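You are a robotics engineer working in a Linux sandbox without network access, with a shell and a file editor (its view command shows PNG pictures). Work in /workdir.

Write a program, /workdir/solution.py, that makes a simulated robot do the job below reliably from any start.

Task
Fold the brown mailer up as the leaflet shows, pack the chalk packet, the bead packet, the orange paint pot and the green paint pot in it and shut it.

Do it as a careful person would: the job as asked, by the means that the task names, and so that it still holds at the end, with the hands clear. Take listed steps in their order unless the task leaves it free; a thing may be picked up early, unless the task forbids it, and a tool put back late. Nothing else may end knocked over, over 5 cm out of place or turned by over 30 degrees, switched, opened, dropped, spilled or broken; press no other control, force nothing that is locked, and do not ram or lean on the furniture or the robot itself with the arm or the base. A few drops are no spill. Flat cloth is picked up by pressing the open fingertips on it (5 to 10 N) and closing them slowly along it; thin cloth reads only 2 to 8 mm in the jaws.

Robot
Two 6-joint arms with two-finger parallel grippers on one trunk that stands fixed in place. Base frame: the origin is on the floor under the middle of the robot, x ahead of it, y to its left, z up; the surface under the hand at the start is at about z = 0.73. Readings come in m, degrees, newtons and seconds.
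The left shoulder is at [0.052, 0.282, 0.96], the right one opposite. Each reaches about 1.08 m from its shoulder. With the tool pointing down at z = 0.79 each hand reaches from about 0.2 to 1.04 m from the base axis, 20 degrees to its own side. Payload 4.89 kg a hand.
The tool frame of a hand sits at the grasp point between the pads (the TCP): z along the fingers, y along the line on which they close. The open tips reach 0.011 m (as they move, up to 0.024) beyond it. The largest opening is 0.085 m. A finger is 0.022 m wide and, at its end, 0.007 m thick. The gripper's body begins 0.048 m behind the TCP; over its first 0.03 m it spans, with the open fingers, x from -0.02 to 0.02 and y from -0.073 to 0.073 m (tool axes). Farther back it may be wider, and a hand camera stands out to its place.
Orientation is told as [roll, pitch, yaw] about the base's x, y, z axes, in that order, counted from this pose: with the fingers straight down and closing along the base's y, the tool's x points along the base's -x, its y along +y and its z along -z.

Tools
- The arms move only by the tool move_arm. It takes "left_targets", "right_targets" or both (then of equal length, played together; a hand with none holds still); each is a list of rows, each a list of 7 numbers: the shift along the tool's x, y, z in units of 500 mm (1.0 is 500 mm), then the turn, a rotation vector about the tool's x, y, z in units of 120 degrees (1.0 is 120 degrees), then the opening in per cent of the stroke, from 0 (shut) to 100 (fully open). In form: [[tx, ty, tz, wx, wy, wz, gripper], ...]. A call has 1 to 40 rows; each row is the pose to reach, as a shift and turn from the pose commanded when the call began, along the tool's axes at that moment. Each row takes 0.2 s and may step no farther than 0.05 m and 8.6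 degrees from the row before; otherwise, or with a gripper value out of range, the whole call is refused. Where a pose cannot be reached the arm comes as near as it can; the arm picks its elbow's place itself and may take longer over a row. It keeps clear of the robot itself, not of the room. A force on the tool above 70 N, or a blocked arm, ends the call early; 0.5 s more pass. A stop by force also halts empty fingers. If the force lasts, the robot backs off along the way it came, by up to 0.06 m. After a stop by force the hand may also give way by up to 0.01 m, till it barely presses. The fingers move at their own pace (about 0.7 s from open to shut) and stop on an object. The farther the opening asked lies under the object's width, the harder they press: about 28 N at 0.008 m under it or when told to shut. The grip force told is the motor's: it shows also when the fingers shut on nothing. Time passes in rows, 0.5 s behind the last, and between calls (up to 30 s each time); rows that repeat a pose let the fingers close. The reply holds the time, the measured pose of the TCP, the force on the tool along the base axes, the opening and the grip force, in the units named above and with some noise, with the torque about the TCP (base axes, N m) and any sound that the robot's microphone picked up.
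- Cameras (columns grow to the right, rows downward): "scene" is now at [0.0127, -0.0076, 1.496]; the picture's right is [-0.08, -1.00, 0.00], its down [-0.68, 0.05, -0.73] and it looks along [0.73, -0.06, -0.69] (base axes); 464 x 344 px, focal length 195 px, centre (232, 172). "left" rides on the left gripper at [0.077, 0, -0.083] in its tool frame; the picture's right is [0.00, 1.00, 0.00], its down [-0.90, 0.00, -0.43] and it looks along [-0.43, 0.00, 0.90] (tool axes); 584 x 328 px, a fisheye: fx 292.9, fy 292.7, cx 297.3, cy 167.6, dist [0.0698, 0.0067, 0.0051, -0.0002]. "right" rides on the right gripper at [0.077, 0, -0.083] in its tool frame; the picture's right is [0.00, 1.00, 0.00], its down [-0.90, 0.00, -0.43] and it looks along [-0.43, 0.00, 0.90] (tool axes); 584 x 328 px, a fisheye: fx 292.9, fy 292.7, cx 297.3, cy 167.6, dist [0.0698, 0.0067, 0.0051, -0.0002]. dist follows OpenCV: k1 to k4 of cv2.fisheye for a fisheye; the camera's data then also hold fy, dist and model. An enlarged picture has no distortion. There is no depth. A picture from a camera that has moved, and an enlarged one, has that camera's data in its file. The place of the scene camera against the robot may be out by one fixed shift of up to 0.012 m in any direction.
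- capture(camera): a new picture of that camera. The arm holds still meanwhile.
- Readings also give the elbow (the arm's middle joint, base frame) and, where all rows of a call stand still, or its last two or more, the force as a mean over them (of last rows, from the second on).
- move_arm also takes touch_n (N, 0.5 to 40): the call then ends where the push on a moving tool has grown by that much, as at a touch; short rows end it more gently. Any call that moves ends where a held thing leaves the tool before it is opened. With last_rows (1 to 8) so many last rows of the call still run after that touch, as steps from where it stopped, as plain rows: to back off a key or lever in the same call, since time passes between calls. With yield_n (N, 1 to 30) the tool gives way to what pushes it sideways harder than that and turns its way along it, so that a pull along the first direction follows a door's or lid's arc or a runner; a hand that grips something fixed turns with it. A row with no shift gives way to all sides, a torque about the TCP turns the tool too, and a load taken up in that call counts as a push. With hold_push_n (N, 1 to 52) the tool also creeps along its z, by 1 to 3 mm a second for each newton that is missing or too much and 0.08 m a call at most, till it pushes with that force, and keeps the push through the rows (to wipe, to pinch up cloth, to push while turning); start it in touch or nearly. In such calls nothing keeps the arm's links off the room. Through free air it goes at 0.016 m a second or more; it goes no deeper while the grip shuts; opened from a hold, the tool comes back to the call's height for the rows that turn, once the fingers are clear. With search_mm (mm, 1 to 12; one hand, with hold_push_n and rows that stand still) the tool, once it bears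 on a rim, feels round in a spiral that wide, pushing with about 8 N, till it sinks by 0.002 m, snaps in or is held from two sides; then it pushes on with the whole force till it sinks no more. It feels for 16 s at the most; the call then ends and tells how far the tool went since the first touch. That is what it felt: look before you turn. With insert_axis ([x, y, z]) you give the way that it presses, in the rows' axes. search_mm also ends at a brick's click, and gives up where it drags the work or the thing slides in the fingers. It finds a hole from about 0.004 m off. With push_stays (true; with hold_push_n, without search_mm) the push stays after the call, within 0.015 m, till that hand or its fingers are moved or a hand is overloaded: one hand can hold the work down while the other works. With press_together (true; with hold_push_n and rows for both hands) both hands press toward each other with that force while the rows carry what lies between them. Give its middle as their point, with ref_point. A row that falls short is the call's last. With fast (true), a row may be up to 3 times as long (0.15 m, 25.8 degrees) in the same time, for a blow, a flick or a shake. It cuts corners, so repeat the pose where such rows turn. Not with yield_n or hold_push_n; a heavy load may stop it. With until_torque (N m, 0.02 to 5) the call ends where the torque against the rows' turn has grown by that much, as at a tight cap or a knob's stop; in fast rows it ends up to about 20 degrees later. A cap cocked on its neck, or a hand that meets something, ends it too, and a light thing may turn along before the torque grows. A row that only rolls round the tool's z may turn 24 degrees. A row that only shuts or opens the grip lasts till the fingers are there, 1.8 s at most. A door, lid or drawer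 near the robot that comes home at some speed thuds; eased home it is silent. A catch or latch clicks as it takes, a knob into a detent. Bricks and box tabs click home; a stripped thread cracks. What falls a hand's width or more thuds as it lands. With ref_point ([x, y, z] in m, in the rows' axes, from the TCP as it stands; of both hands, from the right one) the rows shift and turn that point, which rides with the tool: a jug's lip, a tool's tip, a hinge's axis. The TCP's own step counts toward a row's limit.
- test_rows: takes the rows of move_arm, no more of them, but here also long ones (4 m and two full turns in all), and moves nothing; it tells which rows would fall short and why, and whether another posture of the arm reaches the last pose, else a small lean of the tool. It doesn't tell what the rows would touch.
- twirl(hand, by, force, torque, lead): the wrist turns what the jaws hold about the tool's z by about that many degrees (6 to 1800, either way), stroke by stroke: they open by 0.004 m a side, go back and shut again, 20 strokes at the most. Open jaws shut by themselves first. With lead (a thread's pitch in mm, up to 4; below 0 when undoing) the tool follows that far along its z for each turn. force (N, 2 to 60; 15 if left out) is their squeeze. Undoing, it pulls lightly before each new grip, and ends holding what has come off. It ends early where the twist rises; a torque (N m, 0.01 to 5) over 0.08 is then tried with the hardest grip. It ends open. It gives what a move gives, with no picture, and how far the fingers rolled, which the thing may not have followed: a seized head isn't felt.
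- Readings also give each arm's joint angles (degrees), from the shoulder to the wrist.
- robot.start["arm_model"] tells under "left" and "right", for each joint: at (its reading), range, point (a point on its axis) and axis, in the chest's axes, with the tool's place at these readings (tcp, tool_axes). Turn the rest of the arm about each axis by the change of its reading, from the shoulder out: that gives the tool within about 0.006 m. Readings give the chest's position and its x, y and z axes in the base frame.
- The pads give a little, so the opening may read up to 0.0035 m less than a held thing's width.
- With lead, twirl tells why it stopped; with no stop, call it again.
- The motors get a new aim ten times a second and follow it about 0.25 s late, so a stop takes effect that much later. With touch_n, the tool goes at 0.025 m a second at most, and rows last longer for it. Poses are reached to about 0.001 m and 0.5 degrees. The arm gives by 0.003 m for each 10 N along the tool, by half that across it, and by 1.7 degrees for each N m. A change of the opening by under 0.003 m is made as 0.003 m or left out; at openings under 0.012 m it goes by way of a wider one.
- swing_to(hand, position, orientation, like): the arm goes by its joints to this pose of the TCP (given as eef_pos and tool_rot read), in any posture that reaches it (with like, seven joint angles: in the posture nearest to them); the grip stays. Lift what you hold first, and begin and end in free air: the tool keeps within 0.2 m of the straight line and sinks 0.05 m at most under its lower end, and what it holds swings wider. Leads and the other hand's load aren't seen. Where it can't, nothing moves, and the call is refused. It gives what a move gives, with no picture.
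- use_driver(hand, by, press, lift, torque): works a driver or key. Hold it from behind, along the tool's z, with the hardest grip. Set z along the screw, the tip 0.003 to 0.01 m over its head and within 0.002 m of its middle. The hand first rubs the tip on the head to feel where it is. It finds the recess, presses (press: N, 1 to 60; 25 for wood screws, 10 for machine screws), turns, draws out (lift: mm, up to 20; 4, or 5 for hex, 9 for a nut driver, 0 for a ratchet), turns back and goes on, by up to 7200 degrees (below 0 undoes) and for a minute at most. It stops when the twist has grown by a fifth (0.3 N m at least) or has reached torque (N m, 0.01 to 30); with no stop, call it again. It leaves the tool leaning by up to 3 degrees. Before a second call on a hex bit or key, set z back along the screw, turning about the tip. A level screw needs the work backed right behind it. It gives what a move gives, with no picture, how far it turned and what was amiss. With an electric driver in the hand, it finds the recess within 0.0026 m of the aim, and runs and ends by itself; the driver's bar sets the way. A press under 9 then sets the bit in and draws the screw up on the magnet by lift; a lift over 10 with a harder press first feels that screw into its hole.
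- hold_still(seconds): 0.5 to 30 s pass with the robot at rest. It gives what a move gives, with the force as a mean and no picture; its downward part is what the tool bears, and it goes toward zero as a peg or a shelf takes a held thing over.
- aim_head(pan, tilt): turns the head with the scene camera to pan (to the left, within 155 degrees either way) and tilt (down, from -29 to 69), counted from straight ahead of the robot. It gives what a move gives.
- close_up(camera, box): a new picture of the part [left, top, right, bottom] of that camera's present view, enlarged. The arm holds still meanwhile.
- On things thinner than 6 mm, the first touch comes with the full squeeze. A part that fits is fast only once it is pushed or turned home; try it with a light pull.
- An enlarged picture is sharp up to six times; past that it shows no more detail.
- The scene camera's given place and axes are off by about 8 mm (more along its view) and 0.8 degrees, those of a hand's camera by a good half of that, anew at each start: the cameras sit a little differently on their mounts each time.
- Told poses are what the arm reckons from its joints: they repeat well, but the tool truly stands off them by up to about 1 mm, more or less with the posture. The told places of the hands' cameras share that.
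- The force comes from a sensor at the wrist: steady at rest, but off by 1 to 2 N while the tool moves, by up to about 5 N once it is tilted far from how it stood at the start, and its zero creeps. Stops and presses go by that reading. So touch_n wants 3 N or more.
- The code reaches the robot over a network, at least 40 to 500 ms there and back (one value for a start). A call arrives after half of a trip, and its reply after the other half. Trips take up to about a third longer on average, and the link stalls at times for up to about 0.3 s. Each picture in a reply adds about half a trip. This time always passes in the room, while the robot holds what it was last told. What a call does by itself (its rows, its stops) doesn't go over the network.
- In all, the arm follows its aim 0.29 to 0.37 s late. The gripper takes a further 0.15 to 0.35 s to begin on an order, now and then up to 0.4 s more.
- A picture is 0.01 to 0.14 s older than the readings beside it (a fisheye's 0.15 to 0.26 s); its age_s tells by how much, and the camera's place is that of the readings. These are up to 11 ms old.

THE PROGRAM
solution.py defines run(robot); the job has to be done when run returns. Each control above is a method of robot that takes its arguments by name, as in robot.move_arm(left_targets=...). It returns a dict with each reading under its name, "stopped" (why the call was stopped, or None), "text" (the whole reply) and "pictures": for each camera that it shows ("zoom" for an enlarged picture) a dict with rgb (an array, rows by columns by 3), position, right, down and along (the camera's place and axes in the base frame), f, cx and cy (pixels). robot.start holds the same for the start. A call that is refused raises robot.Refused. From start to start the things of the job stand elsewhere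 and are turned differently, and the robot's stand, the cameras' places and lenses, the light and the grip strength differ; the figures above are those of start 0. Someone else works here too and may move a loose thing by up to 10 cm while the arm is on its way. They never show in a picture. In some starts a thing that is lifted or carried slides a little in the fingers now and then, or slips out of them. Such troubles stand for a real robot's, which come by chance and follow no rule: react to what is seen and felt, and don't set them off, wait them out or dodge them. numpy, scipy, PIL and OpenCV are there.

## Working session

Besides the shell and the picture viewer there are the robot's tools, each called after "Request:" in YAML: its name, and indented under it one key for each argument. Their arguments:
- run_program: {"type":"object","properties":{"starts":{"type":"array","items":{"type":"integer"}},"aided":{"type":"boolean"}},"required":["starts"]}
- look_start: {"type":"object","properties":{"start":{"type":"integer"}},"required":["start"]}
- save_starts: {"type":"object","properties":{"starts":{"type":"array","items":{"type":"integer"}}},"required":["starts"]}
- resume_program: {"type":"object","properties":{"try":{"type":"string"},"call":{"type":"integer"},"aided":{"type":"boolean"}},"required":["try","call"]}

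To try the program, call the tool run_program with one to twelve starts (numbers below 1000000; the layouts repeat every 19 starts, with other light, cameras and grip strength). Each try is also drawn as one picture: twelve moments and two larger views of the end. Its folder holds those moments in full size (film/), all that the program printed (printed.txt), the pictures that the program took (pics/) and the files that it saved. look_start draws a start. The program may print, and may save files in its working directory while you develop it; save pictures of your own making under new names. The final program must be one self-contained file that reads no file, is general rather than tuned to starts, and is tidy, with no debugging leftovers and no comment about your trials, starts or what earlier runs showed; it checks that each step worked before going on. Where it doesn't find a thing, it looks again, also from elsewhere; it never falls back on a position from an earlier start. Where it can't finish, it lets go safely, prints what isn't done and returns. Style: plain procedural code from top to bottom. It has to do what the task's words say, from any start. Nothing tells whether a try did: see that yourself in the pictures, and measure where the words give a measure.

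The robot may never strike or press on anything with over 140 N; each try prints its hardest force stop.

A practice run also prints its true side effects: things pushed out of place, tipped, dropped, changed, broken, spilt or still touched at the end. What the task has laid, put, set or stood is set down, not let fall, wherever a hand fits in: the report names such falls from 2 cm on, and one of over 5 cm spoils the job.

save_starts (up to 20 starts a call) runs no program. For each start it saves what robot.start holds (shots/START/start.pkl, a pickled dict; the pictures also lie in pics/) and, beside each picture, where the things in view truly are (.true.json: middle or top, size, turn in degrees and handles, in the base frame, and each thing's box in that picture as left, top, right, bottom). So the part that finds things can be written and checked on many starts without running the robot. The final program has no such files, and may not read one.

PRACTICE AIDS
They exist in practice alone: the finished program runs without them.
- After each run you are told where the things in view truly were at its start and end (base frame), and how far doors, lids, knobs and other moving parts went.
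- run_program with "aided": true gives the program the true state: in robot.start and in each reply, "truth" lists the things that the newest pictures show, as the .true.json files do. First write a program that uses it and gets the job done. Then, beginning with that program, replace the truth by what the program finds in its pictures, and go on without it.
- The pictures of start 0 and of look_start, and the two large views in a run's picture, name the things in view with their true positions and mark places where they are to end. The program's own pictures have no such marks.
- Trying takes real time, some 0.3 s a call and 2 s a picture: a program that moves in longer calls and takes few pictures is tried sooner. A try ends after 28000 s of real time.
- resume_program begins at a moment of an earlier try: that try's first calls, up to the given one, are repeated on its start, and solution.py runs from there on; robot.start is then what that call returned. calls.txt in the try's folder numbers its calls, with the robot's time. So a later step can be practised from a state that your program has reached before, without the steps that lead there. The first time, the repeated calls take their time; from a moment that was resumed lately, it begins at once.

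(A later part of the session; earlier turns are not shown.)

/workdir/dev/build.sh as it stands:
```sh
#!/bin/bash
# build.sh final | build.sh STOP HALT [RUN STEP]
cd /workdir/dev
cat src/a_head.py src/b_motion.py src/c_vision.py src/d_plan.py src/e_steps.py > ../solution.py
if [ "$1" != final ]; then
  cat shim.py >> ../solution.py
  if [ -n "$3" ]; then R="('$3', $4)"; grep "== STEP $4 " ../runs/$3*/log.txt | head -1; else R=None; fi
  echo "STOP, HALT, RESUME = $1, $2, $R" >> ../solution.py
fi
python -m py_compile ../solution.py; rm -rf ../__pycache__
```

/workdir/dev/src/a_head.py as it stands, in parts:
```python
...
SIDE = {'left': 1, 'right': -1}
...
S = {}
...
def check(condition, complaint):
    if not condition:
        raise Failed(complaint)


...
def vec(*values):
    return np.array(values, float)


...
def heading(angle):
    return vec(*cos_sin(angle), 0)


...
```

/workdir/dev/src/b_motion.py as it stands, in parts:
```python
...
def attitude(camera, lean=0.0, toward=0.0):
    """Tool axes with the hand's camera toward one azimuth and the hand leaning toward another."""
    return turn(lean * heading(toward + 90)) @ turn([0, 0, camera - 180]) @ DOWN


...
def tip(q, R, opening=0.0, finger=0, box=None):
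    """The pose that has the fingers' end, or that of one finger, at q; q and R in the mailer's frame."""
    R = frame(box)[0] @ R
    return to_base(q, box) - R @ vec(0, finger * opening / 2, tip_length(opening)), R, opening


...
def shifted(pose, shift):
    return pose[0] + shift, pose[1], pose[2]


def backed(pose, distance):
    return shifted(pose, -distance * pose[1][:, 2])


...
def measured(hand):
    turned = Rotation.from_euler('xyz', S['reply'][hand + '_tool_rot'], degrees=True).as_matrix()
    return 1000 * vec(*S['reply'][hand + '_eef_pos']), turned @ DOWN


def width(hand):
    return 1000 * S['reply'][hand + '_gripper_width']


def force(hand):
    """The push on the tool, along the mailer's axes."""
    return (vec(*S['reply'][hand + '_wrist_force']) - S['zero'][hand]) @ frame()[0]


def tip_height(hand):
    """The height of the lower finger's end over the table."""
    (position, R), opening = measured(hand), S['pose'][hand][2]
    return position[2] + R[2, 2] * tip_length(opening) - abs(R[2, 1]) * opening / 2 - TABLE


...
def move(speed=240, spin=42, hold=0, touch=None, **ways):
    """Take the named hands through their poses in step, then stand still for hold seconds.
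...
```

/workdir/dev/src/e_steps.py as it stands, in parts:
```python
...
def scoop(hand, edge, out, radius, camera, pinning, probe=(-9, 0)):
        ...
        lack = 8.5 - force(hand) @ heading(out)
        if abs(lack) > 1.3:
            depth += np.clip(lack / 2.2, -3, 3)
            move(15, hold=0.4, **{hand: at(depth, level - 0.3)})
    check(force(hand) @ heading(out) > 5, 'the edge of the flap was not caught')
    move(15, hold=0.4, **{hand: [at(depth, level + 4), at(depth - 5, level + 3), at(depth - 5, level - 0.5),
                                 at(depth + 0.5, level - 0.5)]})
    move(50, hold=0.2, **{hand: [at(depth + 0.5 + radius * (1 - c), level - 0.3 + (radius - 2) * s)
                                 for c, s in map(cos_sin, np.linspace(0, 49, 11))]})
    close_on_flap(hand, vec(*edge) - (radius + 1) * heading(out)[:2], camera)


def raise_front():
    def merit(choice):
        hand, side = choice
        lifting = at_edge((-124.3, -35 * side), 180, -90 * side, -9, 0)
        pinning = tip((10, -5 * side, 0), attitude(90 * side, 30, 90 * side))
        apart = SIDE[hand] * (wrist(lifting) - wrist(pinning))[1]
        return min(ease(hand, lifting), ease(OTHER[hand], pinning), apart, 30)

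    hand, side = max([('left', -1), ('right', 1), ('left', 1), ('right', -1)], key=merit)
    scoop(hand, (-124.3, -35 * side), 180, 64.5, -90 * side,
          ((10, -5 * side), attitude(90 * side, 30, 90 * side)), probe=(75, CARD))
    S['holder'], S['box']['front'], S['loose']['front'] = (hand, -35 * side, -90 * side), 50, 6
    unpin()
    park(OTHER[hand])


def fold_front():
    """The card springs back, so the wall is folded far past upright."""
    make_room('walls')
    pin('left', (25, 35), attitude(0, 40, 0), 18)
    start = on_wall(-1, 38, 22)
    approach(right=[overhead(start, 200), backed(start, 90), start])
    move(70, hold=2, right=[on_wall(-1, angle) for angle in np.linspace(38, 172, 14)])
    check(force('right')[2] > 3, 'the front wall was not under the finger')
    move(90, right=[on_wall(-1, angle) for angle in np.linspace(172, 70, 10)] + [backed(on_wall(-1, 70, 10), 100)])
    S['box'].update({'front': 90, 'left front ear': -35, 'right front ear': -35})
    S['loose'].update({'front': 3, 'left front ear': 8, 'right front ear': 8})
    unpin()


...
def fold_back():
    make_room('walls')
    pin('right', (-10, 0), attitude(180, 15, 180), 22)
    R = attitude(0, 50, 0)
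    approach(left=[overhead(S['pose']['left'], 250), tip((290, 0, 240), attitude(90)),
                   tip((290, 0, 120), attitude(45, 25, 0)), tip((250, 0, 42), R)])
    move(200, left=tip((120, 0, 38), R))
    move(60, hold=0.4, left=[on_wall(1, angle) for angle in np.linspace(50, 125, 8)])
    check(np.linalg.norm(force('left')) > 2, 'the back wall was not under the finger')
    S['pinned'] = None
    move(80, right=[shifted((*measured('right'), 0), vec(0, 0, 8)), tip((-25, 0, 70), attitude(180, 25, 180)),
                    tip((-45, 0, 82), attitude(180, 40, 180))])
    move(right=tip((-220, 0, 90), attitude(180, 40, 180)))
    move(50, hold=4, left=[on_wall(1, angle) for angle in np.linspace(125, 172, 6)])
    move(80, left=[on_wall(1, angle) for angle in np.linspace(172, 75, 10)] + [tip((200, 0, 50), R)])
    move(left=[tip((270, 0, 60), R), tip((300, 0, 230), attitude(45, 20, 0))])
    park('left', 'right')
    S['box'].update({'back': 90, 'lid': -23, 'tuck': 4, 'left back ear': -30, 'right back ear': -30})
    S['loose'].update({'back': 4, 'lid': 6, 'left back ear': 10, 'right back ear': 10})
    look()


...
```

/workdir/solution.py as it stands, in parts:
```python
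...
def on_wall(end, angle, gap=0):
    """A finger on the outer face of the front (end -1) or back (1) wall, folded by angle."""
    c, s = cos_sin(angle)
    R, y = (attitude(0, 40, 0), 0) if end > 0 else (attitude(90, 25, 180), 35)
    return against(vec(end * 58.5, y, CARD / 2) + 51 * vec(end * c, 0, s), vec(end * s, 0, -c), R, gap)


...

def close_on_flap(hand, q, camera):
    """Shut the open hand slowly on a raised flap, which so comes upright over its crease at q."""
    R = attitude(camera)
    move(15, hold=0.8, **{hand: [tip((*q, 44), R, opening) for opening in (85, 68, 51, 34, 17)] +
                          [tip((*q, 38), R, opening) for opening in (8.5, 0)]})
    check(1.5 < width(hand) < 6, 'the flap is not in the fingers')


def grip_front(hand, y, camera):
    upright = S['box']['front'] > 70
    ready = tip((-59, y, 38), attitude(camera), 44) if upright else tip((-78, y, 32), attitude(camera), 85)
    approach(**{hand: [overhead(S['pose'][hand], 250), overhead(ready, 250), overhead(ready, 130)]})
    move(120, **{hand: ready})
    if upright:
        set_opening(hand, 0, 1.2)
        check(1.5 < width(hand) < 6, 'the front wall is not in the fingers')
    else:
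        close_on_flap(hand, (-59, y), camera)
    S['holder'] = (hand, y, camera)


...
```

```bash
cd /workdir/dev; sed -n 1,60p geo.py | cut -c1-220; python - <<'E'
p='src/d_plan.py'; s=open(p).read()
a=s.index('def close_on_flap'); b=s.index('def grip_front')
s=s[:a]+'''def close_on_flap(hand, crease, out, camera):
    """Shut the open hand slowly on a raised flap that leans to out, which so comes upright over its crease."""
    way = [(15, 46, 85), (15, 44, 64), (11, 42, 42), (4, 40, 20), (0, 38, 8.5), (0, 38, 0)]
    move(18, hold=0.8, **{hand: [tip(vec(*crease, z) - inside * heading(out), attitude(camera), opening)
                                 for inside, z, opening in way]})
    check(1.5 < width(hand) < 6, 'the flap is not in the fingers')


'''+s[b:]
s=s.replace("close_on_flap(hand, (-59, y), camera)","close_on_flap(hand, (-59, y), 180, camera)")
open(p,'w').write(s)
p='src/e_steps.py'; s=open(p).read()
s=s.replace("np.linspace(0, 49, 11))","np.linspace(0, 66, 14))")
s=s.replace("heading(out)[:2], camera)","heading(out)[:2], out, camera)")
s=s.replace("tip((10, -5 * side, 0)","tip((25, -5 * side, 0)").replace("((10, -5 * side), attitude","((25, -5 * side), attitude")
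open(p,'w').write(s)
E
./build.sh None True 045 1
```

```text
# clearance model (mm, blank frame)
import numpy as np, cv2
from scipy.spatial import cKDTree
from scipy.spatial.transform import Rotation as Rot
R0=np.diag([-1.,1.,-1.])
def A(*a): return np.array(a,float)
def rv(v): return Rot.from_rotvec(np.radians(np.asarray(v,float))).as_matrix()
def cs(a): return np.cos(np.radians(a)),np.sin(np.radians(a))
def ori(cam,lean=0,to=0):
    c,s=cs(to); return rv(A(-s,c,0)*lean)@rv([0,0,cam-180])@R0
def tipz(w): return np.interp(w/0.85,[0,25,50,75,100],[24,23.8,21.8,17.6,11])
def box(x,y,z,d=4):
    g=[np.linspace(a,b,max(2,int(abs(b-a)/d)+1)) for a,b in (x,y,z)]
    P=np.stack(np.meshgrid(*g,indexing='ij'),-1); m=np.ones(P.shape[:3],bool); m[1:-1,1:-1,1:-1]=False
    return P[m]
def cyl(r,z0,z1,d=5):
    a=np.linspace(0,2*np.pi,int(2*np.pi*r/d),endpoint=False)
    return np.vstack([np.c_[rr*np.cos(a),rr*np.sin(a),a*0+z] for z in np.arange(z0,z1+.1,d) for rr in ([r] if z>z0 else [r,r*.7,r*.4])])*A(1,1,-1)
_c={}
def hand(w=0):
    """points in tool frame (TCP origin), and whether they belong to the fingertip (first 30 mm)"""
    if w in _c: return _c[w]
    t=tipz(w); P=[]
    for s in (1,-1):
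        for d in np.arange(0,112,3.):
            out=np.interp(d,[0,6,36,46,87,100,112],[w/2+7,w/2+13,w/2+13,w/2+33,63+w*.15,60+w*.1,38])
            inn=np.interp(d,[0,37,45,88,90],[w/2,w/2,w/2+5,7,0]); hx=np.interp(d,[0,36,42,90,112],[11,11,19.5,20,30])
            P.append(box((-hx,hx),(s*inn,s*out),(t-d,t-d))) 
    P+=[cyl(37.5,90,140),cyl(45,140,260),box((60,90),(-20,20),(-80,-118)),box((30,60),(-10,10),(-105,-120)),box((-53,-30),(-12,12),(-84,-124))]
    P=np.unique(np.vstack(P),axis=0); _c[w]=P; return P
def place(q,R,w=0,side=0,skip=0):
    P=hand(w); t=tipz(w); P=P[P[:,2]<=t-skip+1e-6]
    return (P-A(0,side*w/2,t))@R.T+A(*q)
def poly(pts,d=4):
    pts=np.array(pts,float); lo=pts.min(0); hi=pts.max(0)
    G=np.stack(np.meshgrid(np.arange(lo[0],hi[0],d),np.arange(lo[1],hi[1],d)),-1).reshape(-1,2)
    G=G[[cv2.pointPolygonTest(pts.astype(np.float32),tuple(map(float,g)),False)>=0 for g in G]]
    E=[a+(b-a)*t for a,b in zip(pts,np.roll(pts,1,0)) for t in np.linspace(0,1,int(np.linalg.norm(b-a)/2)+2)]
    G=np.vstack([G,E]); return np.c_[G,np.full(len(G),1.35)]
def rect(x0,x1,y0,y1): return poly([(x0,y0),(x1,y0),(x1,y1),(x0,y1)])
FL={'F':rect(-124.3,-59,-88,88),'B':rect(59,124.3,-88,88),'Lid':rect(124.3,237,-80,80),'tuck':poly([(237,-75),(276,-75),(291,-68),(297.5,-53),(297.5,53),(291,68),(276,75),(237,75)]),
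 'e':poly([(62,87),(122.5,87),(120.5,117.5),(106,142.5),(62,142.5)]),'w':poly([(126.5,80),(232.5,80),(213,135.3),(176,135.3),(153,122),(140,110)]),
 'O':rect(-60.7,60.7,90.7,155.8),'T':rect(-57,57,155.8,162.7),'I':rect(-55,55,162.7,227),'base':rect(-59,59,-90.7,90.7)}
def fold(P,pt,ax,a):
    o=A(*pt,1.35); return (P-o)@rv(A(*ax)*a).T+o
def mailer(**a):
    g=lambda k,d=90: a.get(k,d); M={'base':FL['base']}
    fB=lambda P: fold(P,(59,0),(0,-1,0),g('B')); fF=lambda P: fold(P,(-59,0),(0,1,0),g('F')); fL=lambda P: fB(fold(P,(124.3,0),(0,-1,0),g('Lid',-22)))
    M['F']=fF(FL['F']); M['B']=fB(FL['B']); M['Lid']=fL(FL['Lid']); M['tuck']=fL(fold(FL['tuck'],(237,0),(0,-1,0),g('tuck',0)))
    for s,n in ((1,'l'),(-1,'r')):
        m=A(1,s,1); N=n.upper()
        M[n+'fe']=fF(fold(FL['e'],(0,87),(1,0,0),g(n+'fe'))*A(-1,s,1)); M[n+'be']=fB(fold(FL['e'],(0,87),(1,0,0),g(n+'be'))*m)
        M[n+'w']=fL(fold(FL['w'],(0,80),(1,0,0),g(n+'w',0))*m)
        fO=lambda P: fold(P,(0,90.7),(1,0,0),g(N+'O')); fT=lambda P: fO(fold(P,(0,155.8),(1,0,0),g(N+'T')))
        M[N+'O']=fO(FL['O'])*m; M[N+'T']=fT(FL['T'])*m; M[N+'I']=fT(fold(FL['I'],(0,162.7),(1,0,0),g(N+'I')))*m
    return M
def dist(P,Q): return min(99,cKDTree(Q).query(P,distance_upper_bound=99)[0].min())
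def near(P,M,lim=12):
    T=cKDTree(P); o={k:round(float(T.query(v,distance_upper_bound=60)[0].min())-1.35,1) for k,v in M.items()}
    o['table']=round(float(P[:,2].min()),1)
== STEP 1 raise the front wall n=17 t=30 @-0.2,-0.5,0.7
```

Request:
resume_program:
  try: "045_start17"
  call: 17
  aided: true

```text
start 17: the program crashed; ended at 193 s after 59 calls; force stops 0; side effects: none; picture: runs/046_start17/film.png
truly, at the start (base frame, m): brown mailer middle [0.696, 0.162, 0.731], turned -93.0 degrees; chalk packet middle [0.723, -0.224, 0.744], turned 45.0 degrees; brown mailer inside top [0.7, 0.162, 0.733], turned -93.0 degrees; bead packet middle [0.774, -0.173, 0.745], turned 45.0 degrees; orange paint pot middle [0.799, -0.299, 0.746], turned 45.0 degrees; green paint pot middle [0.85, -0.249, 0.746], turned 45.0 degrees; brown mailer front wall middle [0.605, 0.167, 0.731], turned to 0.0 degrees (shut 90.0, open 0.0); brown mailer left front ear middle [0.613, 0.281, 0.731], turned to -0.0 degrees (shut 90.0, open 0.0); brown mailer right front ear middle [0.599, 0.054, 0.731], turned to -0.0 degrees (shut 90.0, open 0.0); brown mailer left outer wall middle [0.704, 0.285, 0.731], turned to -0.0 degrees (shut 90.0, open 0.0); brown mailer left wall top middle [0.706, 0.321, 0.731], turned to 0.0 degrees (shut 90.0, open 0.0); brown mailer right outer wall middle [0.689, 0.039, 0.731], turned to -0.0 degrees (shut 90.0, open 0.0); brown mailer left inner wall middle [0.708, 0.356, 0.731], turned to 0.0 degrees (shut 90.0, open 0.0); brown mailer back wall middle [0.788, 0.156, 0.731], turned to -0.0 degrees (shut 90.0, open 0.0); brown mailer right wall top middle [0.687, 0.003, 0.731], turned to 0.0 degrees (shut 90.0, open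 0.0); brown mailer left back ear middle [0.793, 0.27, 0.731], turned to 0.0 degrees (shut 90.0, open 0.0)
truly, at the end (base frame, m): brown mailer middle [0.698, 0.07, 0.731], turned 0.0 degrees; chalk packet middle [0.723, -0.224, 0.744], turned 45.0 degrees; brown mailer inside top [0.698, 0.074, 0.733], turned 0.0 degrees; bead packet middle [0.774, -0.173, 0.745], turned 45.0 degrees; orange paint pot middle [0.799, -0.299, 0.746], turned 45.0 degrees; green paint pot middle [0.85, -0.249, 0.746], turned 45.0 degrees; brown mailer tuck flap middle [0.699, 0.257, 0.896], turned to 8.1 degrees (shut 90.0, open 0.0); brown mailer left lid wing middle [0.595, 0.205, 0.828], turned to 0.2 degrees (shut 90.0, open 0.0); brown mailer lid middle [0.699, 0.204, 0.828], turned to -4.8 degrees (shut 90.0, open 0.0)
truly, parts that move: brown mailer front wall turns from 90 (shut) to 0 (open) degrees: 0 at the start, 0 to 160.4 on the way, 86.8 at the end; brown mailer left front ear turns from 90 (shut) to 0 (open) degrees: -0 at the start, -75.1 to -0 on the way, -38 at the end; brown mailer right front ear turns from 90 (shut) to 0 (open) degrees: -0 at the start, -75.1 to -0 on the way, -38 at the end; brown mailer left outer wall turns from 90 (shut) to 0 (open) degrees: -0 at the start, -0 to 0.5 on the way, 0 at the end; brown mailer left wall top turns from 90 (shut) to 0 (open) degrees: 0 at the start, -0.1 to 0 on the way, -0.1 at the end; brown mailer right outer wall turns from 90 (shut) to 0 (open) degrees: -0 at the start, -0 to 0.2 on the way, 0 at the end; brown mailer left inner wall turns from 90 (shut) to 0 (open) degrees: 0 at the start, 0 to 0 on the way, -0 at the end; brown mailer back wall turns from 90 (shut) to 0 (open) degrees: -0 at the start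, -0 to 119.8 on the way, 54.3 at the end
Traceback (most recent call last):
  File "solution.py", line 1328, in run
    S.update(s, robot=robot, reply=robot.start); D.update(d); work(i)
                                                              ~~~~^^^
  File "solution.py", line 1234, in work
    step(*arguments)
    ~~~~^^^^^^^^^^^^
  File "solution.py", line 1312, in _step
    try: step(*a)
         ~~~~^^^^
  File "solution.py", line 965, in fold_back
    look()
    ~~~~^^
  File "solution.py", line 1289, in look
    moved = _look(**loose); b = S['box']
  File "solution.py", line 533, in look
    let_go()
    ~~~~~~^^
  File "solution.py", line 1204, in let_go
    move(100, **{hand: backed(S['pose'][hand], 100) for hand in SIDE if tip_height(hand) < 250})
    ~~~~^^^^^^^^^^^^^^^^^^^^^^^^^^^^^^^^^^^^^^^^^^^^^^^^^^^^^^^^^^^^^^^^^^^^^^^^^^^^^^^^^^^^^^^^
  File "solution.py", line 274, in move
    rows = cut_into_rows(ways, speed, spin)
  File "solution.py", line 251, in cut_into_rows
    for leg in range(max(map(len, ways.values()))):
                     ~~~^^^^^^^^^^^^^^^^^^^^^^^^^
ValueError: max() iterable argument is empty
```

```bash
cd /workdir; cat runs/046_start17/log.txt; ls runs/046_start17/pics | grep png
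```

```text
== STEP 1 raise the front wall n=17 t=30 @-0.2,-0.5,0.7
   mounts [-7.1 -2.1  3.8 -0.1 -0.4 -0.2  4.   0.2 -7.5  0.7  0.1 -0.1  0.1  1.8 -5.4 -0.2 -0.1 -0.1] edge (np.float64(0.0), np.float64(516.0)) {'x': np.float64(696.1841939999086), 'y': np.float64(162.48031097308458), 'yaw': np.float64(-3.6856526552417725)}
18 35s approach:301<scoop<raise_front:908 | L(-7,36,131.5) w85.1 F(1,-1,-0) @-0.2,-0.5,0.7  
   LOOK 19 moved 0.1 share 0.81 box 696,162,-3.7 err @-0.3,-0.5,0.7
20 37s approach:301<scoop<raise_front:908 | L(-7,35,14.2) w85.1 F(-0,1,-0) @-0.3,-0.5,0.7  
21 38s scoop:879<raise_front:908 | L(-7,35,4.8) w85.1 F(-1,-1,2)   
22 41s scoop:882<raise_front:908 | L(-90,35,3.5) w85.1 F(0,-1,1)   
23 46s approach:301<pin<scoop | R(25,5,17.5) w0.0 F(0,-1,-0)   
24 47s pin:333<scoop<raise_front:908 | R(25,5,8.3) w0.0 F(0,0,0) @0.7,-0.4,0.7  
25 49s press:324<pin<scoop | R(25,4,7.9) w0.0 F(6,-1,18)   
26 50s press:324<pin<scoop | R(25,5,7.9) w0.0 F(7,-1,23)   
27 53s scoop:885<raise_front:908 | L(-81,35,1.8) w85.6 F(-7,-0,4) | R F(7,-0,23) @-0.3,-0.5,0.7  
28 56s scoop:892<raise_front:908 | L(-81,35,1.4) w85.1 F(-9,-2,2) | R F(7,-0,22) @-0.3,-0.5,-0.3  
29 59s scoop:894<raise_front:908 | L(-41,35,61.4) w85.6 F(-6,0,5) | R F(7,-0,23) F=68   
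30 64s close_on_flap:803<scoop<raise_front:908 | L(-59,35,38.2) w2.9 F(-0,-1,-0) | R F(5,-1,24) F=90   
31 66s unpin:342<raise_front:911 | R(25,5,12.2) w0.0 F(-0,0,0) @0.7,-0.4,-0.3  
32 67s unpin:343<raise_front:911 | R(24,-52,106.8) w0.0 F(-0,-0,-0)   
33 71s park:316<raise_front:912 | R(-244,-520,262.4) w0.0 F(1,2,1)   
== STEP 2 fold the front wall n=33 t=71 @0.7,-0.4,-0.3
   PLAN walls now -199 best 35 at [700. 160.  90.]
34 78s make_room:854<fold_front:917 | L(-26,-83,38.2) w2.9 F(-1,-0,2) @5.2,-22.2,93.7  
35 80s release_front:825<make_room<fold_front:917 | L(-75,35,45.5) w68.0 F(0,0,0) F=49 @16.0,1.0,-1.0  
36 81s release_front:826<make_room<fold_front:917 | L(-75,35,113.2) w68.0 F(-1,1,-0)   
37 85s park:316<release_front<make_room | L(379,251,274.0) w68.0 F(0,1,0)   
   LOOK 38 moved 4.6 share 0.85 box 699,157,89.3 err @-0.8,0.4,-0.3 F=48/49
39 91s approach:301<pin<fold_front:918 | L(25,35,17.4) w0.0 F(-1,-0,0) @-0.8,0.4,-0.3  
40 92s pin:333<fold_front:918 | L(25,35,9.3) w0.0 F(-0,-0,2) @-0.8,-0.6,-0.3  
41 94s press:324<pin<fold_front:918 | L(25,35,8.8) w0.0 F(-0,-1,20)   
42 98s approach:301<fold_front:920 | L F(-2,-2,18) | R(-117,35,9.1) w0.0 F(0,-0,0)   
43 103s fold_front:921 | L F(1,-3,18) | R(-9,34,20.0) w0.0 F(-5,2,14) F=160 lfe=-75 rfe=-75 @1.2,-0.5,0.7  
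44 107s fold_front:923 | L F(1,-2,19) | R(-136,36,134.4) w0.0 F(0,0,-1) F=88 lfe=-38   
45 109s unpin:342<fold_front:926 | L(26,35,13.8) w0.0 F(-0,-0,-1)   
46 110s unpin:343<fold_front:926 | L(97,35,97.3) w0.0 F(-0,0,-1)   
== STEP 3 raise the back wall n=46 t=110 @1.2,-0.5,0.7
47 116s approach:301<scoop<raise_back:936 | L(264,-1,131.8) w84.7 F(-0,1,0) rfe=-38   
   LOOK 48 moved 2.6 share 0.89 box 700,159,89.5 err @-0.9,-0.3,0.5 F=88/88 lfe=-38/-38 rfe=-37/-38
49 118s approach:301<scoop<raise_back:936 | L(265,-1,10.9) w84.7 F(1,0,-0) @-0.9,-0.3,0.5  
50 119s scoop:879<raise_back:936 | L(263,-0,2.2) w84.7 F(-1,-1,1)   
51 121s scoop:882<raise_back:936 | L(264,-0,3.0) w84.7 F(0,-1,1)   
52 125s approach:301<pin<scoop | R(-10,1,17.0) w0.0 F(1,-0,-0)   
53 127s pin:333<scoop<raise_back:936 | R(-10,-0,5.7) w0.0 F(-0,-0,1)   
54 129s press:324<pin<scoop | R(-10,-0,5.2) w0.0 F(-3,-3,18)   
55 130s press:324<pin<scoop | R(-10,-0,5.2) w0.0 F(-3,-4,23)   
56 132s scoop:885<raise_back:936 | L(254,0,2.8) w85.1 F(10,0,0) | R F(-3,-4,23)   
57 134s scoop:890<raise_back:936 | L(254,0,2.4) w85.1 F(9,0,1) | R F(-3,-4,23)   
58 137s scoop:892<raise_back:936 | L(254,0,2.3) w85.6 F(9,0,0) | R F(-3,-3,22)   
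59 140s scoop:894<raise_back:936 | L(216,-0,56.9) w85.1 F(3,-0,2) | R F(-8,-1,24) tk=66 @-4.0,0.6,-0.5  
60 145s close_on_flap:803<scoop<raise_back:936 | L(235,0,39.2) w2.9 F(1,1,1) | R F(-7,-1,24) tk=89   
61 151s raise_back:937 | L(13,1,212.1) w2.9 F(-1,-0,10) | R F(-6,-1,23) tk=-18 B=95 Lid=14   
62 154s raise_back:939 | L(160,0,184.6) w2.9 F(4,1,5) | R F(-7,-1,24) tk=34 B=50 Lid=6   
63 157s set_opening:308<raise_back:940 | L(160,0,190.1) w60.1 F(1,-1,-0) | R F(-6,-1,23) tk=11 B=52 Lid=2   
64 159s raise_back:941 | L(180,-0,247.0) w60.1 F(-1,0,-0) | R F(-6,-1,24) B=42 tk=9   
== STEP 4 fold the back wall n=64 t=159 @-4.0,0.6,-0.5
65 165s approach:301<fold_back:950 | L(251,0,42.5) w0.0 F(-0,-1,-0) | R F(-6,-1,23)   
66 166s fold_back:952 | L(120,-0,38.0) w0.0 F(1,-0,-1) | R F(-5,-1,23) B=52 @-3.0,0.7,-0.5  
67 169s fold_back:953 | L(36,-0,46.3) w0.0 F(11,1,2) | R F(-7,-1,23) B=120 Lid=-21   
68 172s fold_back:956 | R(-44,-0,81.8) w0.0 F(-1,1,-0) Lid=-5 B=70 @-69.0,1.1,-0.5  
69 174s fold_back:958 | R(-219,1,91.4) w0.0 F(-1,0,-1) @-73.0,1.1,-0.5  
70 180s fold_back:959 | L(9,0,15.0) w0.0 F(0,-1,0) B=66 @-88.0,0.9,0.5  
71 185s fold_back:960 | L(200,-1,49.7) w0.0 F(-0,-1,0) @-89.0,0.9,0.5  
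72 188s fold_back:961 | L(300,-1,229.8) w0.0 F(1,-1,-1) B=54   
73 192s park:316<fold_back:962 | L(359,252,266.7) w0.0 F(1,1,0) | R(-498,277,267.2) w0.0 F(0,0,-0)   
END F=88 lfe=-38 rfe=-38 tk=9 B=54 Lid=-5
022_scene.png
024_zoom.png
051_zoom.png
065_zoom.png
100_zoom.png
101_scene.png
102_zoom.png
```

```bash
cd /workdir/dev; ls; sed -n 216,300p lib.py | cut -c1-240; cat e4.py e5.py | cut -c1-240 | head -120
```

```text
build.sh
chain.py
e1.py
e2.py
e3.py
e4.py
e5.py
e6.py
e7.py
e8.py
g1.py
g2.py
g3.py
g4.py
geo.py
lib.py
mk.sh
shim.py
src
t1.py
t2.py
t3.py
t4.py
t5.py
v0.py
vis.py
def side_up(s):
    h=HAND[s]; R=ori(180)
    go(**{h:tip((0,s*230,100),R,100)},v=0.2)
    P,z=scoop(h,(0,s*226),90*s,64,180)
    repin(HAND[-s])
    scoop2(h,P,z,64,50,d=4)
    grip_edge(h,(0,s*226),90*s,180,66)
    assert width(h)>1.5
    def arc(b): c,sn=cs(b); return tip((0,s*(90.5+69*c),38+69*sn+np.interp(b,[0,90],[0,0])),R,0)
    for b in (30,60,88):
        go(**{h:[arc(b-20),arc(b-10),arc(b)]},v=0.06,hold=2); print(b,angles(),force(h))
    go(**{h:[arc(b) for b in (80,70,60,55)]},v=0.08); p,_,_=S[h]; q=toL(p)*1000
    go(**{h:[(p,R,60)]},hold=2); go(**{h:[(L(0,q[1]+s*20,q[2]+60),R,60)]},v=0.15); print('free',angles(),S['n'])
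def fork(s,y,z,lean,w):
    return tip((0,s*y,z),ori(180,lean,90*s),w/0.85,-s)
def repin(h,n=24):
    sync(h); p,R,g=S[h]; f=force(h)[2]
    go(**{h:(p-A(0.004*n/24,0,(n-f)/2100),R,g)},v=0.03,hold=2); print('   repin',f,force(h))
def lid_up(x0=0):
    R=ori(90); x=236
    grip_edge('left',(297.5,0),0,90,62); assert width('left')>1.5
    def arc(b): c,s=cs(b); return tip((59+174.5*c,0,38+174.5*s),R,0)
    go(left=[arc(b) for b in range(10,106,5)],v=0.1,hold=5); print(angles())
    go(left=[arc(b) for b in (90,80,70,60,55)],v=0.1); p,_,_=S['left']; q=toL(p)*1000
    go(left=[(p,R,70)],hold=2); go(left=[(L(q[0]+20,0,q[2]+60),R,70),(L(260,0,q[2]+60),R,0)],v=0.15); print('free',angles(),S['n'])
def ear(s,e,bmax=135,hold=5,z=13,r=42):
    h=HAND[s]; hx=e*59
    def on(b,r=r,off=0):
        if e>0: az=90+np.interp(b,[0,60,135],[-10,0,40]); R=ori(s*az,40,s*az)
        else: az=180-max(b,0); R=ori(s*az,14,s*az)
        Q=S['M'][1].T@R
        c,sn=cs(b); u=A(-e*sn,s*c,0); n=A(e*c,s*sn,0)
        d=1.35+7*abs(Q[:,1]@n)+10*abs(Q[:,0]@n)+off
        return tip(A(hx,s*87,z if e>0 else z-4)+u*r+n*d,R,0)
    if e>0: go(**{h:[on(0,130,55),on(0,r-5,55)]},v=0.15)
    else: W=on(0,r-5,55); go(**{h:[(W[0]+A(0,0,0.08),W[1],0),W]},v=0.15)
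    go(**{h:[on(b) for b in np.linspace(0,bmax,10)]},v=0.06,hold=int(hold*5)); print('  ear',s,e,force(h),angles())
    W=on(70,r,25)
    go(**{h:[on(b) for b in np.linspace(bmax,70,6)]+[W,on(70,r+10,70) if e>0 else (W[0]+A(0,0,0.08),W[1],0)]},v=0.1,hold=1); print('   free',angles(),S['n'])
def extra(): return [l for l in S['r']['text'].split('\n') if not l.startswith(('left','right','chest','head','time','force stops'))]
def A5(s=1): 
    n='l' if s>0 else 'r'; N=n.upper()
    return ' '.join(x for x in ang('F','B',n+'fe',n+'be',N+'O',N+'T',N+'I').split() if 'None' not in x)
def snd(): return [l for l in extra() if 'stops so far' not in l]
def press_to(h,n,v=0.02):
    p,R,g=S[h]; f=force(h)[2]; d=n-f
    go(**{h:(p-A(0.004*d/24,0,d/2200),R,g)},v=v,hold=3)
def ear(s,e,bmax=148,hold=5,z=13,r=42):
    h=HAND[s]; hx=e*59
    def on(b,r=r,off=0):
        if e>0: az=90+np.interp(b,[0,60,135],[-10,0,40]); R=ori(s*az,40,s*az)
        else: az=180-max(b,0); R=ori(s*az,14,s*az)
        Q=S['M'][1].T@R
        c,sn=cs(b); u=A(-e*sn,s*c,0); n=A(e*c,s*sn,0)
        d=1.35+7*abs(Q[:,1]@n)+10*abs(Q[:,0]@n)+off
        return tip(A(hx,s*87,z if e>0 else z-4)+u*r+n*d,R,0)
    if e>0: go(**{h:[on(0,130,55),on(0,r-5,55)]},v=0.15)
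    else: W=on(0,r-5,55); go(**{h:[(W[0]+A(0,0,0.08),W[1],0),W]},v=0.15)
    go(**{h:[on(b) for b in np.linspace(0,bmax,10)]},v=0.06,hold=int(hold*5)); print('  ear',s,e,force(h),A5(s))
    if e>0: out=[on(b) for b in np.linspace(bmax,75,6)]+[on(75,r,25),on(75,r+10,70)]
    else: W=on(100,r-6); out=[on(b) for b in np.linspace(bmax,110,4)]+[W,(W[0]-W[1][:,2]*0.09,W[1],0)]
    go(**{h:out},v=0.1,hold=1); print('   free',A5(s),S['n'])
def roll(s):
    h=HAND[s]; o=HAND[-s]
    def F(w,y=88): return tip((-24,s*y,22),ori(180,18,180),w/.85)
    go(**{h:[tip((0,s*260,130),ori(180,25,90*s),60),fork(s,215,75,50,55),fork(s,185,75,50,55)]},v=0.15)
    go(**{h:[fork(s,*k) for k in [(150,95,50,55),(115,107,50,55),(85,108,50,55),(58,99,50,55),(48,72.5,30,52),(53,48,10,41),(68,38,0,25),(78,36,0,15)]]},v=0.06,hold=2); print('fork',A5(s),force(h),width(h),S['n'])
    go(**{h:F(14)},v=0.05,hold=1); go(**{h:F(6)},hold=6); print(A5(s),force(h),width(h),snd(),S['n'],angles()[-30:])
    R=ori(180,43,-88*s)
    def P(z,n=0): p,_,_=tip((20,s*95,z+5),R,0); return (p-A(0.004*n/24,0,0),R,0)
    unpin(o,80); go(**{o:[tip((20,-s*10,110),R,0),P(85),P(72)]},v=0.15)
    go(**{o:P(46,35)},v=0.03,hold=5); print('press',A5(s),force(h),force(o),tipat(o).round(1),snd(),S['n'])
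    for w in (9.4,3,9.4,3,9.4):
        r=go(**{h:F(w)},hold=15); print(w,A5(s),force(h),force(o),round(width(h),1),snd(),S['n'])
        if 'click' in r.get('heard',''): break
    go(**{o:[P(85),tip((20,-s*30,110),R,0)]},v=0.06); go(**{h:F(30)},hold=5); print(A5(s),snd(),S['n'])
    go(**{h:tip((-45,s*88,100),ori(180,18,180),30/.85)})
def pack(name,x,y,cam,w0,wobj,across):
    """across: world azimuth of closing axis"""
    h='right'; T=S['goods'][name]; c=A(*T['centre']); g=w0/.85
    az=(across+90-213+90)%180+213-90; R=Rz(az-180)@R0; zt=0.734+0.006+tipz(wobj/.85)
    go(right=[up(h,130),(A(c[0],c[1],0.88),R,g)],v=0.25); go(right=(A(c[0],c[1],zt),R,g),v=0.12)
    go(right=(None,None,(wobj-8)/.85),hold=6); print('  got',name,width(h),force(h))
    Q=ori(cam); p=L(x,y,0)
    go(right=[(A(c[0],c[1],0.87),R,None),(A(p[0],p[1],0.87),Q,None),(A(p[0],p[1],zt+0.006),Q,None)],v=0.2,hold=1); print('  over',width(h),force(h))
def run(robot):
    begin(robot)
    go(left=tip((10,-5,60),ori(90,30,90),0))
    P,z=scoop('right',(-124.3,-35),180,65,-90)
    pin('left',10,-5,ori(90,30,90))
    scoop2('right',P,z,65,48)
    if now('F')<10: return
    R=ori(-90)
    go(right=[tip((-59,-35,44),R,g) for g in (100,80,60,40,20)]+[tip((-59,-35,38),R,10),tip((-59,-35,38),R,0)],v=0.01,hold=4); print('grip',width('right'),force('right'),tq('right'),angles())
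    unpin('left'); go(left=park('left'),v=0.25); print(force('right'),tq('right'),angles())
    carry("right",[((0.68,0.19),45),((0.68,0.17),90)]); truthM()
    R=ori(-90)
    go(right=[tip((-59,-35,38),R,10),tip((-75,-35,38),R,80),tip((-75,-35,100),R,80)],v=0.05); truthM(); print(angles(),S['n'])
    R=ori(90,25,180); H=(-59,35)
    go(right=[tip((-150,35,100),ori(180),0),tip((-150,35,100),R,0),tip((-130,35,30),R,0)],v=0.2)
    pin('left',25,35,ori(0,40,0),16)
    def on(b): return onwall(H,180,b,np.interp(b,[20,70],[58,50]),R)
    go(right=[on(b) for b in range(40,91,10)],v=0.08); print(ang('F'),force('right'))
    for a,t in ((128,0),(128,20),(145,0),(155,0),(165,0),(175,0)):
        r=go(right=[on(b) for b in np.linspace(85,a,8)],v=0.06,hold=3); print(a,ang('F','lfe','rfe'),force('right'),tipat('right'),force('left'),S['n'])
        if r['stopped']: break
        if t: call('hold_still',seconds=t); print('  held',ang('F'),force('right'))
        f=force('right')
        go(right=[on(b) for b in np.linspace(a,60,8)],v=0.08,hold=3); print('   free',angles(),S['n'])
        if np.linalg.norm(f)>28: break
    zoom(L(0,0,30),0.2)
def run(robot):
    resume(robot,'019',32); truthM()
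    R=ori(90,25,180); go(right=tip((-110,35,110),R,0))
    unpin('left')
    go(left=[tip((150,0,100),ori(45,20,0),0),tip((300,0,60),ori(90,3,0),100)],right=[tip((-110,0,110),ori(135,20,180),0),tip((-35,0,100),ori(180,15,180),0)],v=0.2)
    P,z=scoop('left',(297.5,0),0,60,90)
    go(right=tip((-22,0,60),ori(180,15,180),0)); pin('right',-10,0,ori(180,15,180))
    scoop2('left',P,z,60,50,d=4)
    lid_up()
    R=ori(0,50,0)
    go(left=[tip((270,0,120),ori(45,25,0),0),tip((240,0,42),R,0),tip((115,0,38),R,0)],v=0.2)
    R=ori(0,40,0)
    def on(b): return onwall((58,0),0,b,52,R)
    go(left=[on(b) for b in np.linspace(50,140,10)],v=0.06,hold=2); print(angles(),force('left'),force('right'),S['n'])
    unpin('right',10); go(right=[tip((-25,0,70),ori(180,25,180),0),tip((-45,0,80),ori(180,35,180),0)],v=0.08); print(angles(),force('left'))
    for a in (150,160,170,178):
        go(left=[on(a-5),on(a)],v=0.04,hold=3); print(a,angles(),force('left'),S['n'])
        if now('B')>157: break
    zoom(L(0,0,60),0.25)
    call('hold_still',seconds=10)
    go(left=[on(b) for b in np.linspace(a,75,8)]+[tip((200,0,50),R,0),tip((270,0,60),R,0)],v=0.06,hold=3); print('   free',angles(),S['n'])
    truthM()
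    go(left=[tip((300,0,230),ori(45,20,0),0),(A(0.55,0.5,1.0),R0,0)],right=[tip((-70,-35,100),ori(135,20,180),30),tip((-63,-35,100),ori(90),50)],v=0.25)
    R=ori(90)
    go(right=[tip((-59,-35,38),R,50),tip((-59,-35,38),R,0)],hold=5); print(width('right'),angles())
    carry('right',[((0.68,0.21),45),((0.68,0.19),0)])
    R=ori(90)
    go(right=[tip((-59,-35,38),R,50)],hold=3); go(right=[tip((-59,-35,110),R,50)]); truthM(); print(angles(),S['n'])
    go(right=[tip((-59,-75,110),ori(180),0)],v=0.2)
    pinbase(-1)
    go(left=tip((60,280,120),ori(100,40,100),0),v=0.25)
    ear(1,1); go(left=tip((-60,200,100),ori(135,30,120),0))
    ear(1,-1); zoom(L(0,0,40),0.2)
```

```bash
cd /workdir; for d in runs/0{23,24,25,26,27,28,29,30}*; do if cmp -s <(tail -n 30 $d/solution.py) <(tail -n 30 dev/e5.py); then echo same $d; fi; done; grep -l "on(a-5)" runs/*/solution.py; for f in $(grep -l "on(a-5)" runs/*/solution.py | head -2); do head -30 $(dirname $f)/printed.txt | cut -c1-250; done; grep -n "def unpin" -A6 dev/lib.py
```

```text
same runs/026_start17
runs/026_start17/solution.py
   M moved [1. 0.] 0.0 tilt 0
   pin right 5.7 [ 4.8 -0.5 20. ]
   scoop z 0.0 [-0.4 11.1 -0.5] [1.  7.8 1.3] B=-0 F=91 lbe=0 lfe=-38 lw=0 LO=1 Lid=4 rfe=-38 rw=0 RO=0 tuck flap=42 @[-7.  1.  1.] y0.0 t0
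grip 3.3 [ 0.  -2.3  0.1] B=-0 F=91 lbe=0 lfe=-38 lw=0 LO=1 Lid=0 rfe=-38 rw=0 RO=0 tuck flap=88 @[-7.  1.  1.] y0.0 t0
B=93 F=91 lbe=0 lfe=-38 lw=0 LO=1 Lid=14 rbe=0 rfe=-38 RO=0 tuck flap=-18 @[-6.  1.  1.] y0.0 t0
free B=41 F=91 lbe=0 lfe=-38 LO=1 LT=-0 rbe=0 rfe=-38 RO=0 RT=-0 tuck flap=9 @[-6.  1.  1.] y0.0 t0 49
B=131 F=91 lbe=0 lfe=-38 lw=0 LO=0 Lid=-43 rbe=0 rfe=-38 rw=0 RO=0 @[-6.  1.  1.] y0.0 t0 [-0.6  6.2  6.1] [-0.3 -6.1 20.7] 51
B=134 F=91 lbe=-0 lfe=-38 lw=0 Lid=-21 rbe=-0 rfe=-38 rw=0 RO=0 tuck flap=4 @[-7.  1.  1.] y0.0 t0 [0.1 2.3 2.2]
150 B=138 F=91 lbe=-4 lfe=-38 lw=0 Lid=-26 rbe=-4 rfe=-38 rw=0 RO=0 tuck flap=1 @[-9. -0.  1.] y0.0 t0 [1.1 2.4 6.4] 55
160 B=141 F=91 lbe=-9 lfe=-38 lw=0 Lid=-30 rbe=-9 rfe=-38 rw=0 RO=0 tuck flap=-2 @[-10.  -0.   1.] y0.0 t0 [-1.   5.8 16.7] 56
170 B=145 F=91 lbe=-18 lfe=-38 lw=0 Lid=-34 rbe=-18 rfe=-38 rw=0 RO=0 tuck flap=-6 @[-10.  -0.   1.] y0.0 t0 [-4.6  6.4 28.8] 57
178 B=149 F=91 lbe=-28 lfe=-38 lw=0 Lid=-37 rbe=-28 rfe=-38 rw=0 RO=0 tuck flap=-9 @[-10.  -0.   1.] y0.0 t0 [-7.4  7.3 38.6] 58
    zoom  B=150 F=91 lbe=-29 lfe=-38 lw=0 Lid=-37 rbe=-29 rfe=-38 rw=0 RO=0 tuck flap=-9 @[-10.  -0.   1.] y0.0 t0
   free B=139 F=91 lbe=-38 lfe=-38 lw=0 LO=0 Lid=-20 rbe=-38 rfe=-38 rw=0 tuck flap=4 @[ 7. -2.  1.] y0.0 t0 61
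   M moved [ 7. -2.] 0.0 tilt 0
2.9 B=92 F=90 lfe=-38 LO=0 Lid=-21 rbe=-38 rfe=-38 RI=0 rw=0 RO=0 RT=0 @[ 0. -1.  2.] y0.0 t0
   carried [-0.6 -0.6  0.5] [ 0.2  -0.05  0.01] 0.0029
   M moved [-1. -1.] 0.0 tilt 0
B=90 F=90 lfe=-38 lw=0 Lid=-21 rbe=-38 rfe=-38 rw=0 RO=0 RT=0 tuck flap=4 @[0. 0. 1.] y-90.0 t0 66
   pin right 7.6 [ 0.5 -3.1 13.7]
  ear 1 1 [-0.7  1.4 -1.6] B=87 F=88 lbe=133 lfe=-38 LI=-0 lw=0 LO=0 LT=-0 rbe=-38 rfe=-38 RO=0 @[0. 0. 1.] y-90.0 t0
   free B=87 F=88 lbe=77 LI=-0 lw=0 LO=0 LT=-0 rbe=-38 rfe=-38 RO=0 RT=0 @[0. 0. 1.] y-90.0 t0 77
  ear 1 -1 [ 0.9  0.5 -0.1] B=89 F=85 lbe=77 lfe=134 LI=-0 LO=0 LT=-0 rbe=-38 rfe=-38 RO=0 RT=0 @[0. 0. 1.] y-90.0 t0
   free B=90 F=85 lbe=62 lfe=78 lw=0 LO=0 LT=-0 rbe=-38 rfe=-38 RO=0 RT=-0 @[0. 0. 1.] y-90.0 t0 82
    zoom  B=90 F=85 lbe=62 lfe=78 lw=0 LO=0 LT=-0 rbe=-38 rfe=-38 RO=0 RT=-0 @[0. 0. 1.] y-90.0 t0
160:def unpin(h,z=60):
161-    p,R,g=S[h]; m=meas(h)[0]
162-    go(**{h:[(m+A(0,0,0.004),R,g)]},v=0.04); go(**{h:(m+A(0,0,z/1000),R,g)})
163-def shift(h,c,yaw,cam=90,at=(0,90),via=None,n=6):
164-    R=ori(cam)
165-    go(**{h:[tip((*at,100),R,100),tip((*at,12),R,100)]},v=0.25,w=43)
166-    go(**{h:tip((*at,-5),R,100)},touch_n=4); z=tipat(h)[2]
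```

```bash
cd /workdir/dev; python - <<'E'
p='src/e_steps.py'; s=open(p).read()
a=s.index("    move(60, hold=0.4, left=[on_wall(1, angle) for angle in np.linspace(50, 125, 8)])"); b=s.index("    move(80, left=[on_wall(1, angle) for angle in np.linspace(172, 75, 10)]")
s=s[:a]+'''    move(60, hold=1, left=[on_wall(1, angle) for angle in np.linspace(50, 141, 10)])
    check(np.linalg.norm(force('left')) > 2, 'the back wall was not under the finger')
    S['pinned'] = None
    move(80, right=[shifted((*measured('right'), 0), vec(0, 0, 8)), tip((-25, 0, 70), attitude(180, 25, 180)),
                    tip((-45, 0, 82), attitude(180, 35, 180))])
    move(50, left=[on_wall(1, angle) for angle in (150, 162)])
    move(120, right=[tip((x, 0, z), attitude(180, 40, 180)) for x, z in ((-100, 85), (-100, 30), (-82, 12))])
    move(50, hold=6, left=on_wall(1, 174))
'''+s[b:]
s=s.replace("np.linspace(172, 75, 10)","np.linspace(174, 75, 10)")
s=s.replace("    move(left=[tip((270, 0, 60), R), tip((300, 0, 230), attitude(45, 20, 0))])","    move(left=[tip((270, 0, 60), R), tip((300, 0, 230), attitude(45, 20, 0))], right=backed(S['pose']['right'], 100))")
s=s.replace("move(70, hold=2, right=[on_wall(-1, angle) for angle in np.linspace(38, 172, 14)])","move(70, hold=5, right=[on_wall(-1, angle) for angle in np.linspace(38, 174, 14)])").replace("np.linspace(172, 70, 10)","np.linspace(174, 70, 10)")
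s=s.replace("""    move(100, **{hand: backed(S['pose'][hand], 100) for hand in SIDE if tip_height(hand) < 250})
""","""    move(100, **{hand: backed(S['pose'][hand], 100 * (tip_height(hand) < 250)) for hand in SIDE})
""")
open(p,'w').write(s)
E
./build.sh None True 046 2
```

```text
== STEP 2 fold the front wall n=33 t=71 @0.7,-0.4,-0.3
```

Request:
resume_program:
  try: "046_start17"
  call: 33
  aided: true

```text
start 17: the program ran to its end; ended at 609 s after 206 calls; force stops 0; side effects: chalk packet was let fall 2 cm into its place; picture: runs/047_start17/film.png
truly, at the start (base frame, m): brown mailer middle [0.696, 0.162, 0.731], turned -93.0 degrees; chalk packet middle [0.723, -0.224, 0.744], turned 45.0 degrees; brown mailer inside top [0.7, 0.162, 0.733], turned -93.0 degrees; bead packet middle [0.774, -0.173, 0.745], turned 45.0 degrees; orange paint pot middle [0.799, -0.299, 0.746], turned 45.0 degrees; green paint pot middle [0.85, -0.249, 0.746], turned 45.0 degrees; brown mailer front wall middle [0.605, 0.167, 0.731], turned to 0.0 degrees (shut 90.0, open 0.0); brown mailer left front ear middle [0.613, 0.281, 0.731], turned to -0.0 degrees (shut 90.0, open 0.0); brown mailer right front ear middle [0.599, 0.054, 0.731], turned to -0.0 degrees (shut 90.0, open 0.0); brown mailer left outer wall middle [0.704, 0.285, 0.731], turned to -0.0 degrees (shut 90.0, open 0.0); brown mailer left wall top middle [0.706, 0.321, 0.731], turned to 0.0 degrees (shut 90.0, open 0.0); brown mailer right outer wall middle [0.689, 0.039, 0.731], turned to -0.0 degrees (shut 90.0, open 0.0); brown mailer left inner wall middle [0.708, 0.356, 0.731], turned to 0.0 degrees (shut 90.0, open 0.0); brown mailer back wall middle [0.788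, 0.156, 0.731], turned to -0.0 degrees (shut 90.0, open 0.0); brown mailer right wall top middle [0.687, 0.003, 0.731], turned to 0.0 degrees (shut 90.0, open 0.0); brown mailer left back ear middle [0.793, 0.27, 0.731], turned to 0.0 degrees (shut 90.0, open 0.0)
truly, at the end (base frame, m): brown mailer middle [0.688, 0.173, 0.731], turned -91.0 degrees; chalk packet middle [0.695, 0.22, 0.743], turned 88.0 degrees; brown mailer inside top [0.692, 0.173, 0.733], turned -91.0 degrees; bead packet middle [0.671, 0.01, 0.741], turned 91.0 degrees; orange paint pot middle [0.682, 0.174, 0.745], turned 36.0 degrees; green paint pot middle [0.721, 0.173, 0.745], turned 25.0 degrees; brown mailer lid middle [0.769, 0.172, 0.85], turned to -21.0 degrees (shut 90.0, open 0.0); brown mailer right wall top middle [0.686, 0.085, 0.797], turned to 79.8 degrees (shut 90.0, open 0.0); brown mailer front wall middle [0.628, 0.174, 0.764], turned to 89.3 degrees (shut 90.0, open 0.0); brown mailer left wall top middle [0.689, 0.261, 0.797], turned to 80.1 degrees (shut 90.0, open 0.0); brown mailer right inner wall middle [0.686, 0.089, 0.766], turned to 99.5 degrees (shut 90.0, open 0.0); brown mailer back wall middle [0.747, 0.172, 0.764], turned to 89.2 degrees (shut 90.0, open 0.0); brown mailer right front ear middle [0.653, 0.086, 0.763], turned to 89.5 degrees (shut 90.0, open 0.0); brown mailer right outer wall middle [0.686, 0.082, 0.764], turned to 89.7 degrees (shut 90.0, open 0.0); brown mailer left inner wall middle [0.689, 0.257, 0.766], turned to 99.2 degrees (shut 90.0, open 0.0); brown mailer right back ear middle [0.72, 0.085, 0.763], turned to 89.5 degrees (shut 90.0, open 0.0)
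truly, parts that move: brown mailer front wall turns from 90 (shut) to 0 (open) degrees: 0 at the start, 0 to 160.9 on the way, 89.3 at the end; brown mailer left front ear turns from 90 (shut) to 0 (open) degrees: -0 at the start, -77.2 to 147.8 on the way, 89.5 at the end; brown mailer right front ear turns from 90 (shut) to 0 (open) degrees: -0 at the start, -77.2 to 150 on the way, 89.5 at the end; brown mailer left outer wall turns from 90 (shut) to 0 (open) degrees: -0 at the start, -0 to 90.5 on the way, 89.6 at the end; brown mailer left wall top turns from 90 (shut) to 0 (open) degrees: 0 at the start, 0 to 81.1 on the way, 80.1 at the end; brown mailer right outer wall turns from 90 (shut) to 0 (open) degrees: -0 at the start, -0 to 90.4 on the way, 89.7 at the end; brown mailer left inner wall turns from 90 (shut) to 0 (open) degrees: 0 at the start, 0 to 125.4 on the way, 99.2 at the end; brown mailer back wall turns from 90 (shut) to 0 (open) degrees: -0 at the start, -0 to 148.8 on the way, 89.2 at the end
```

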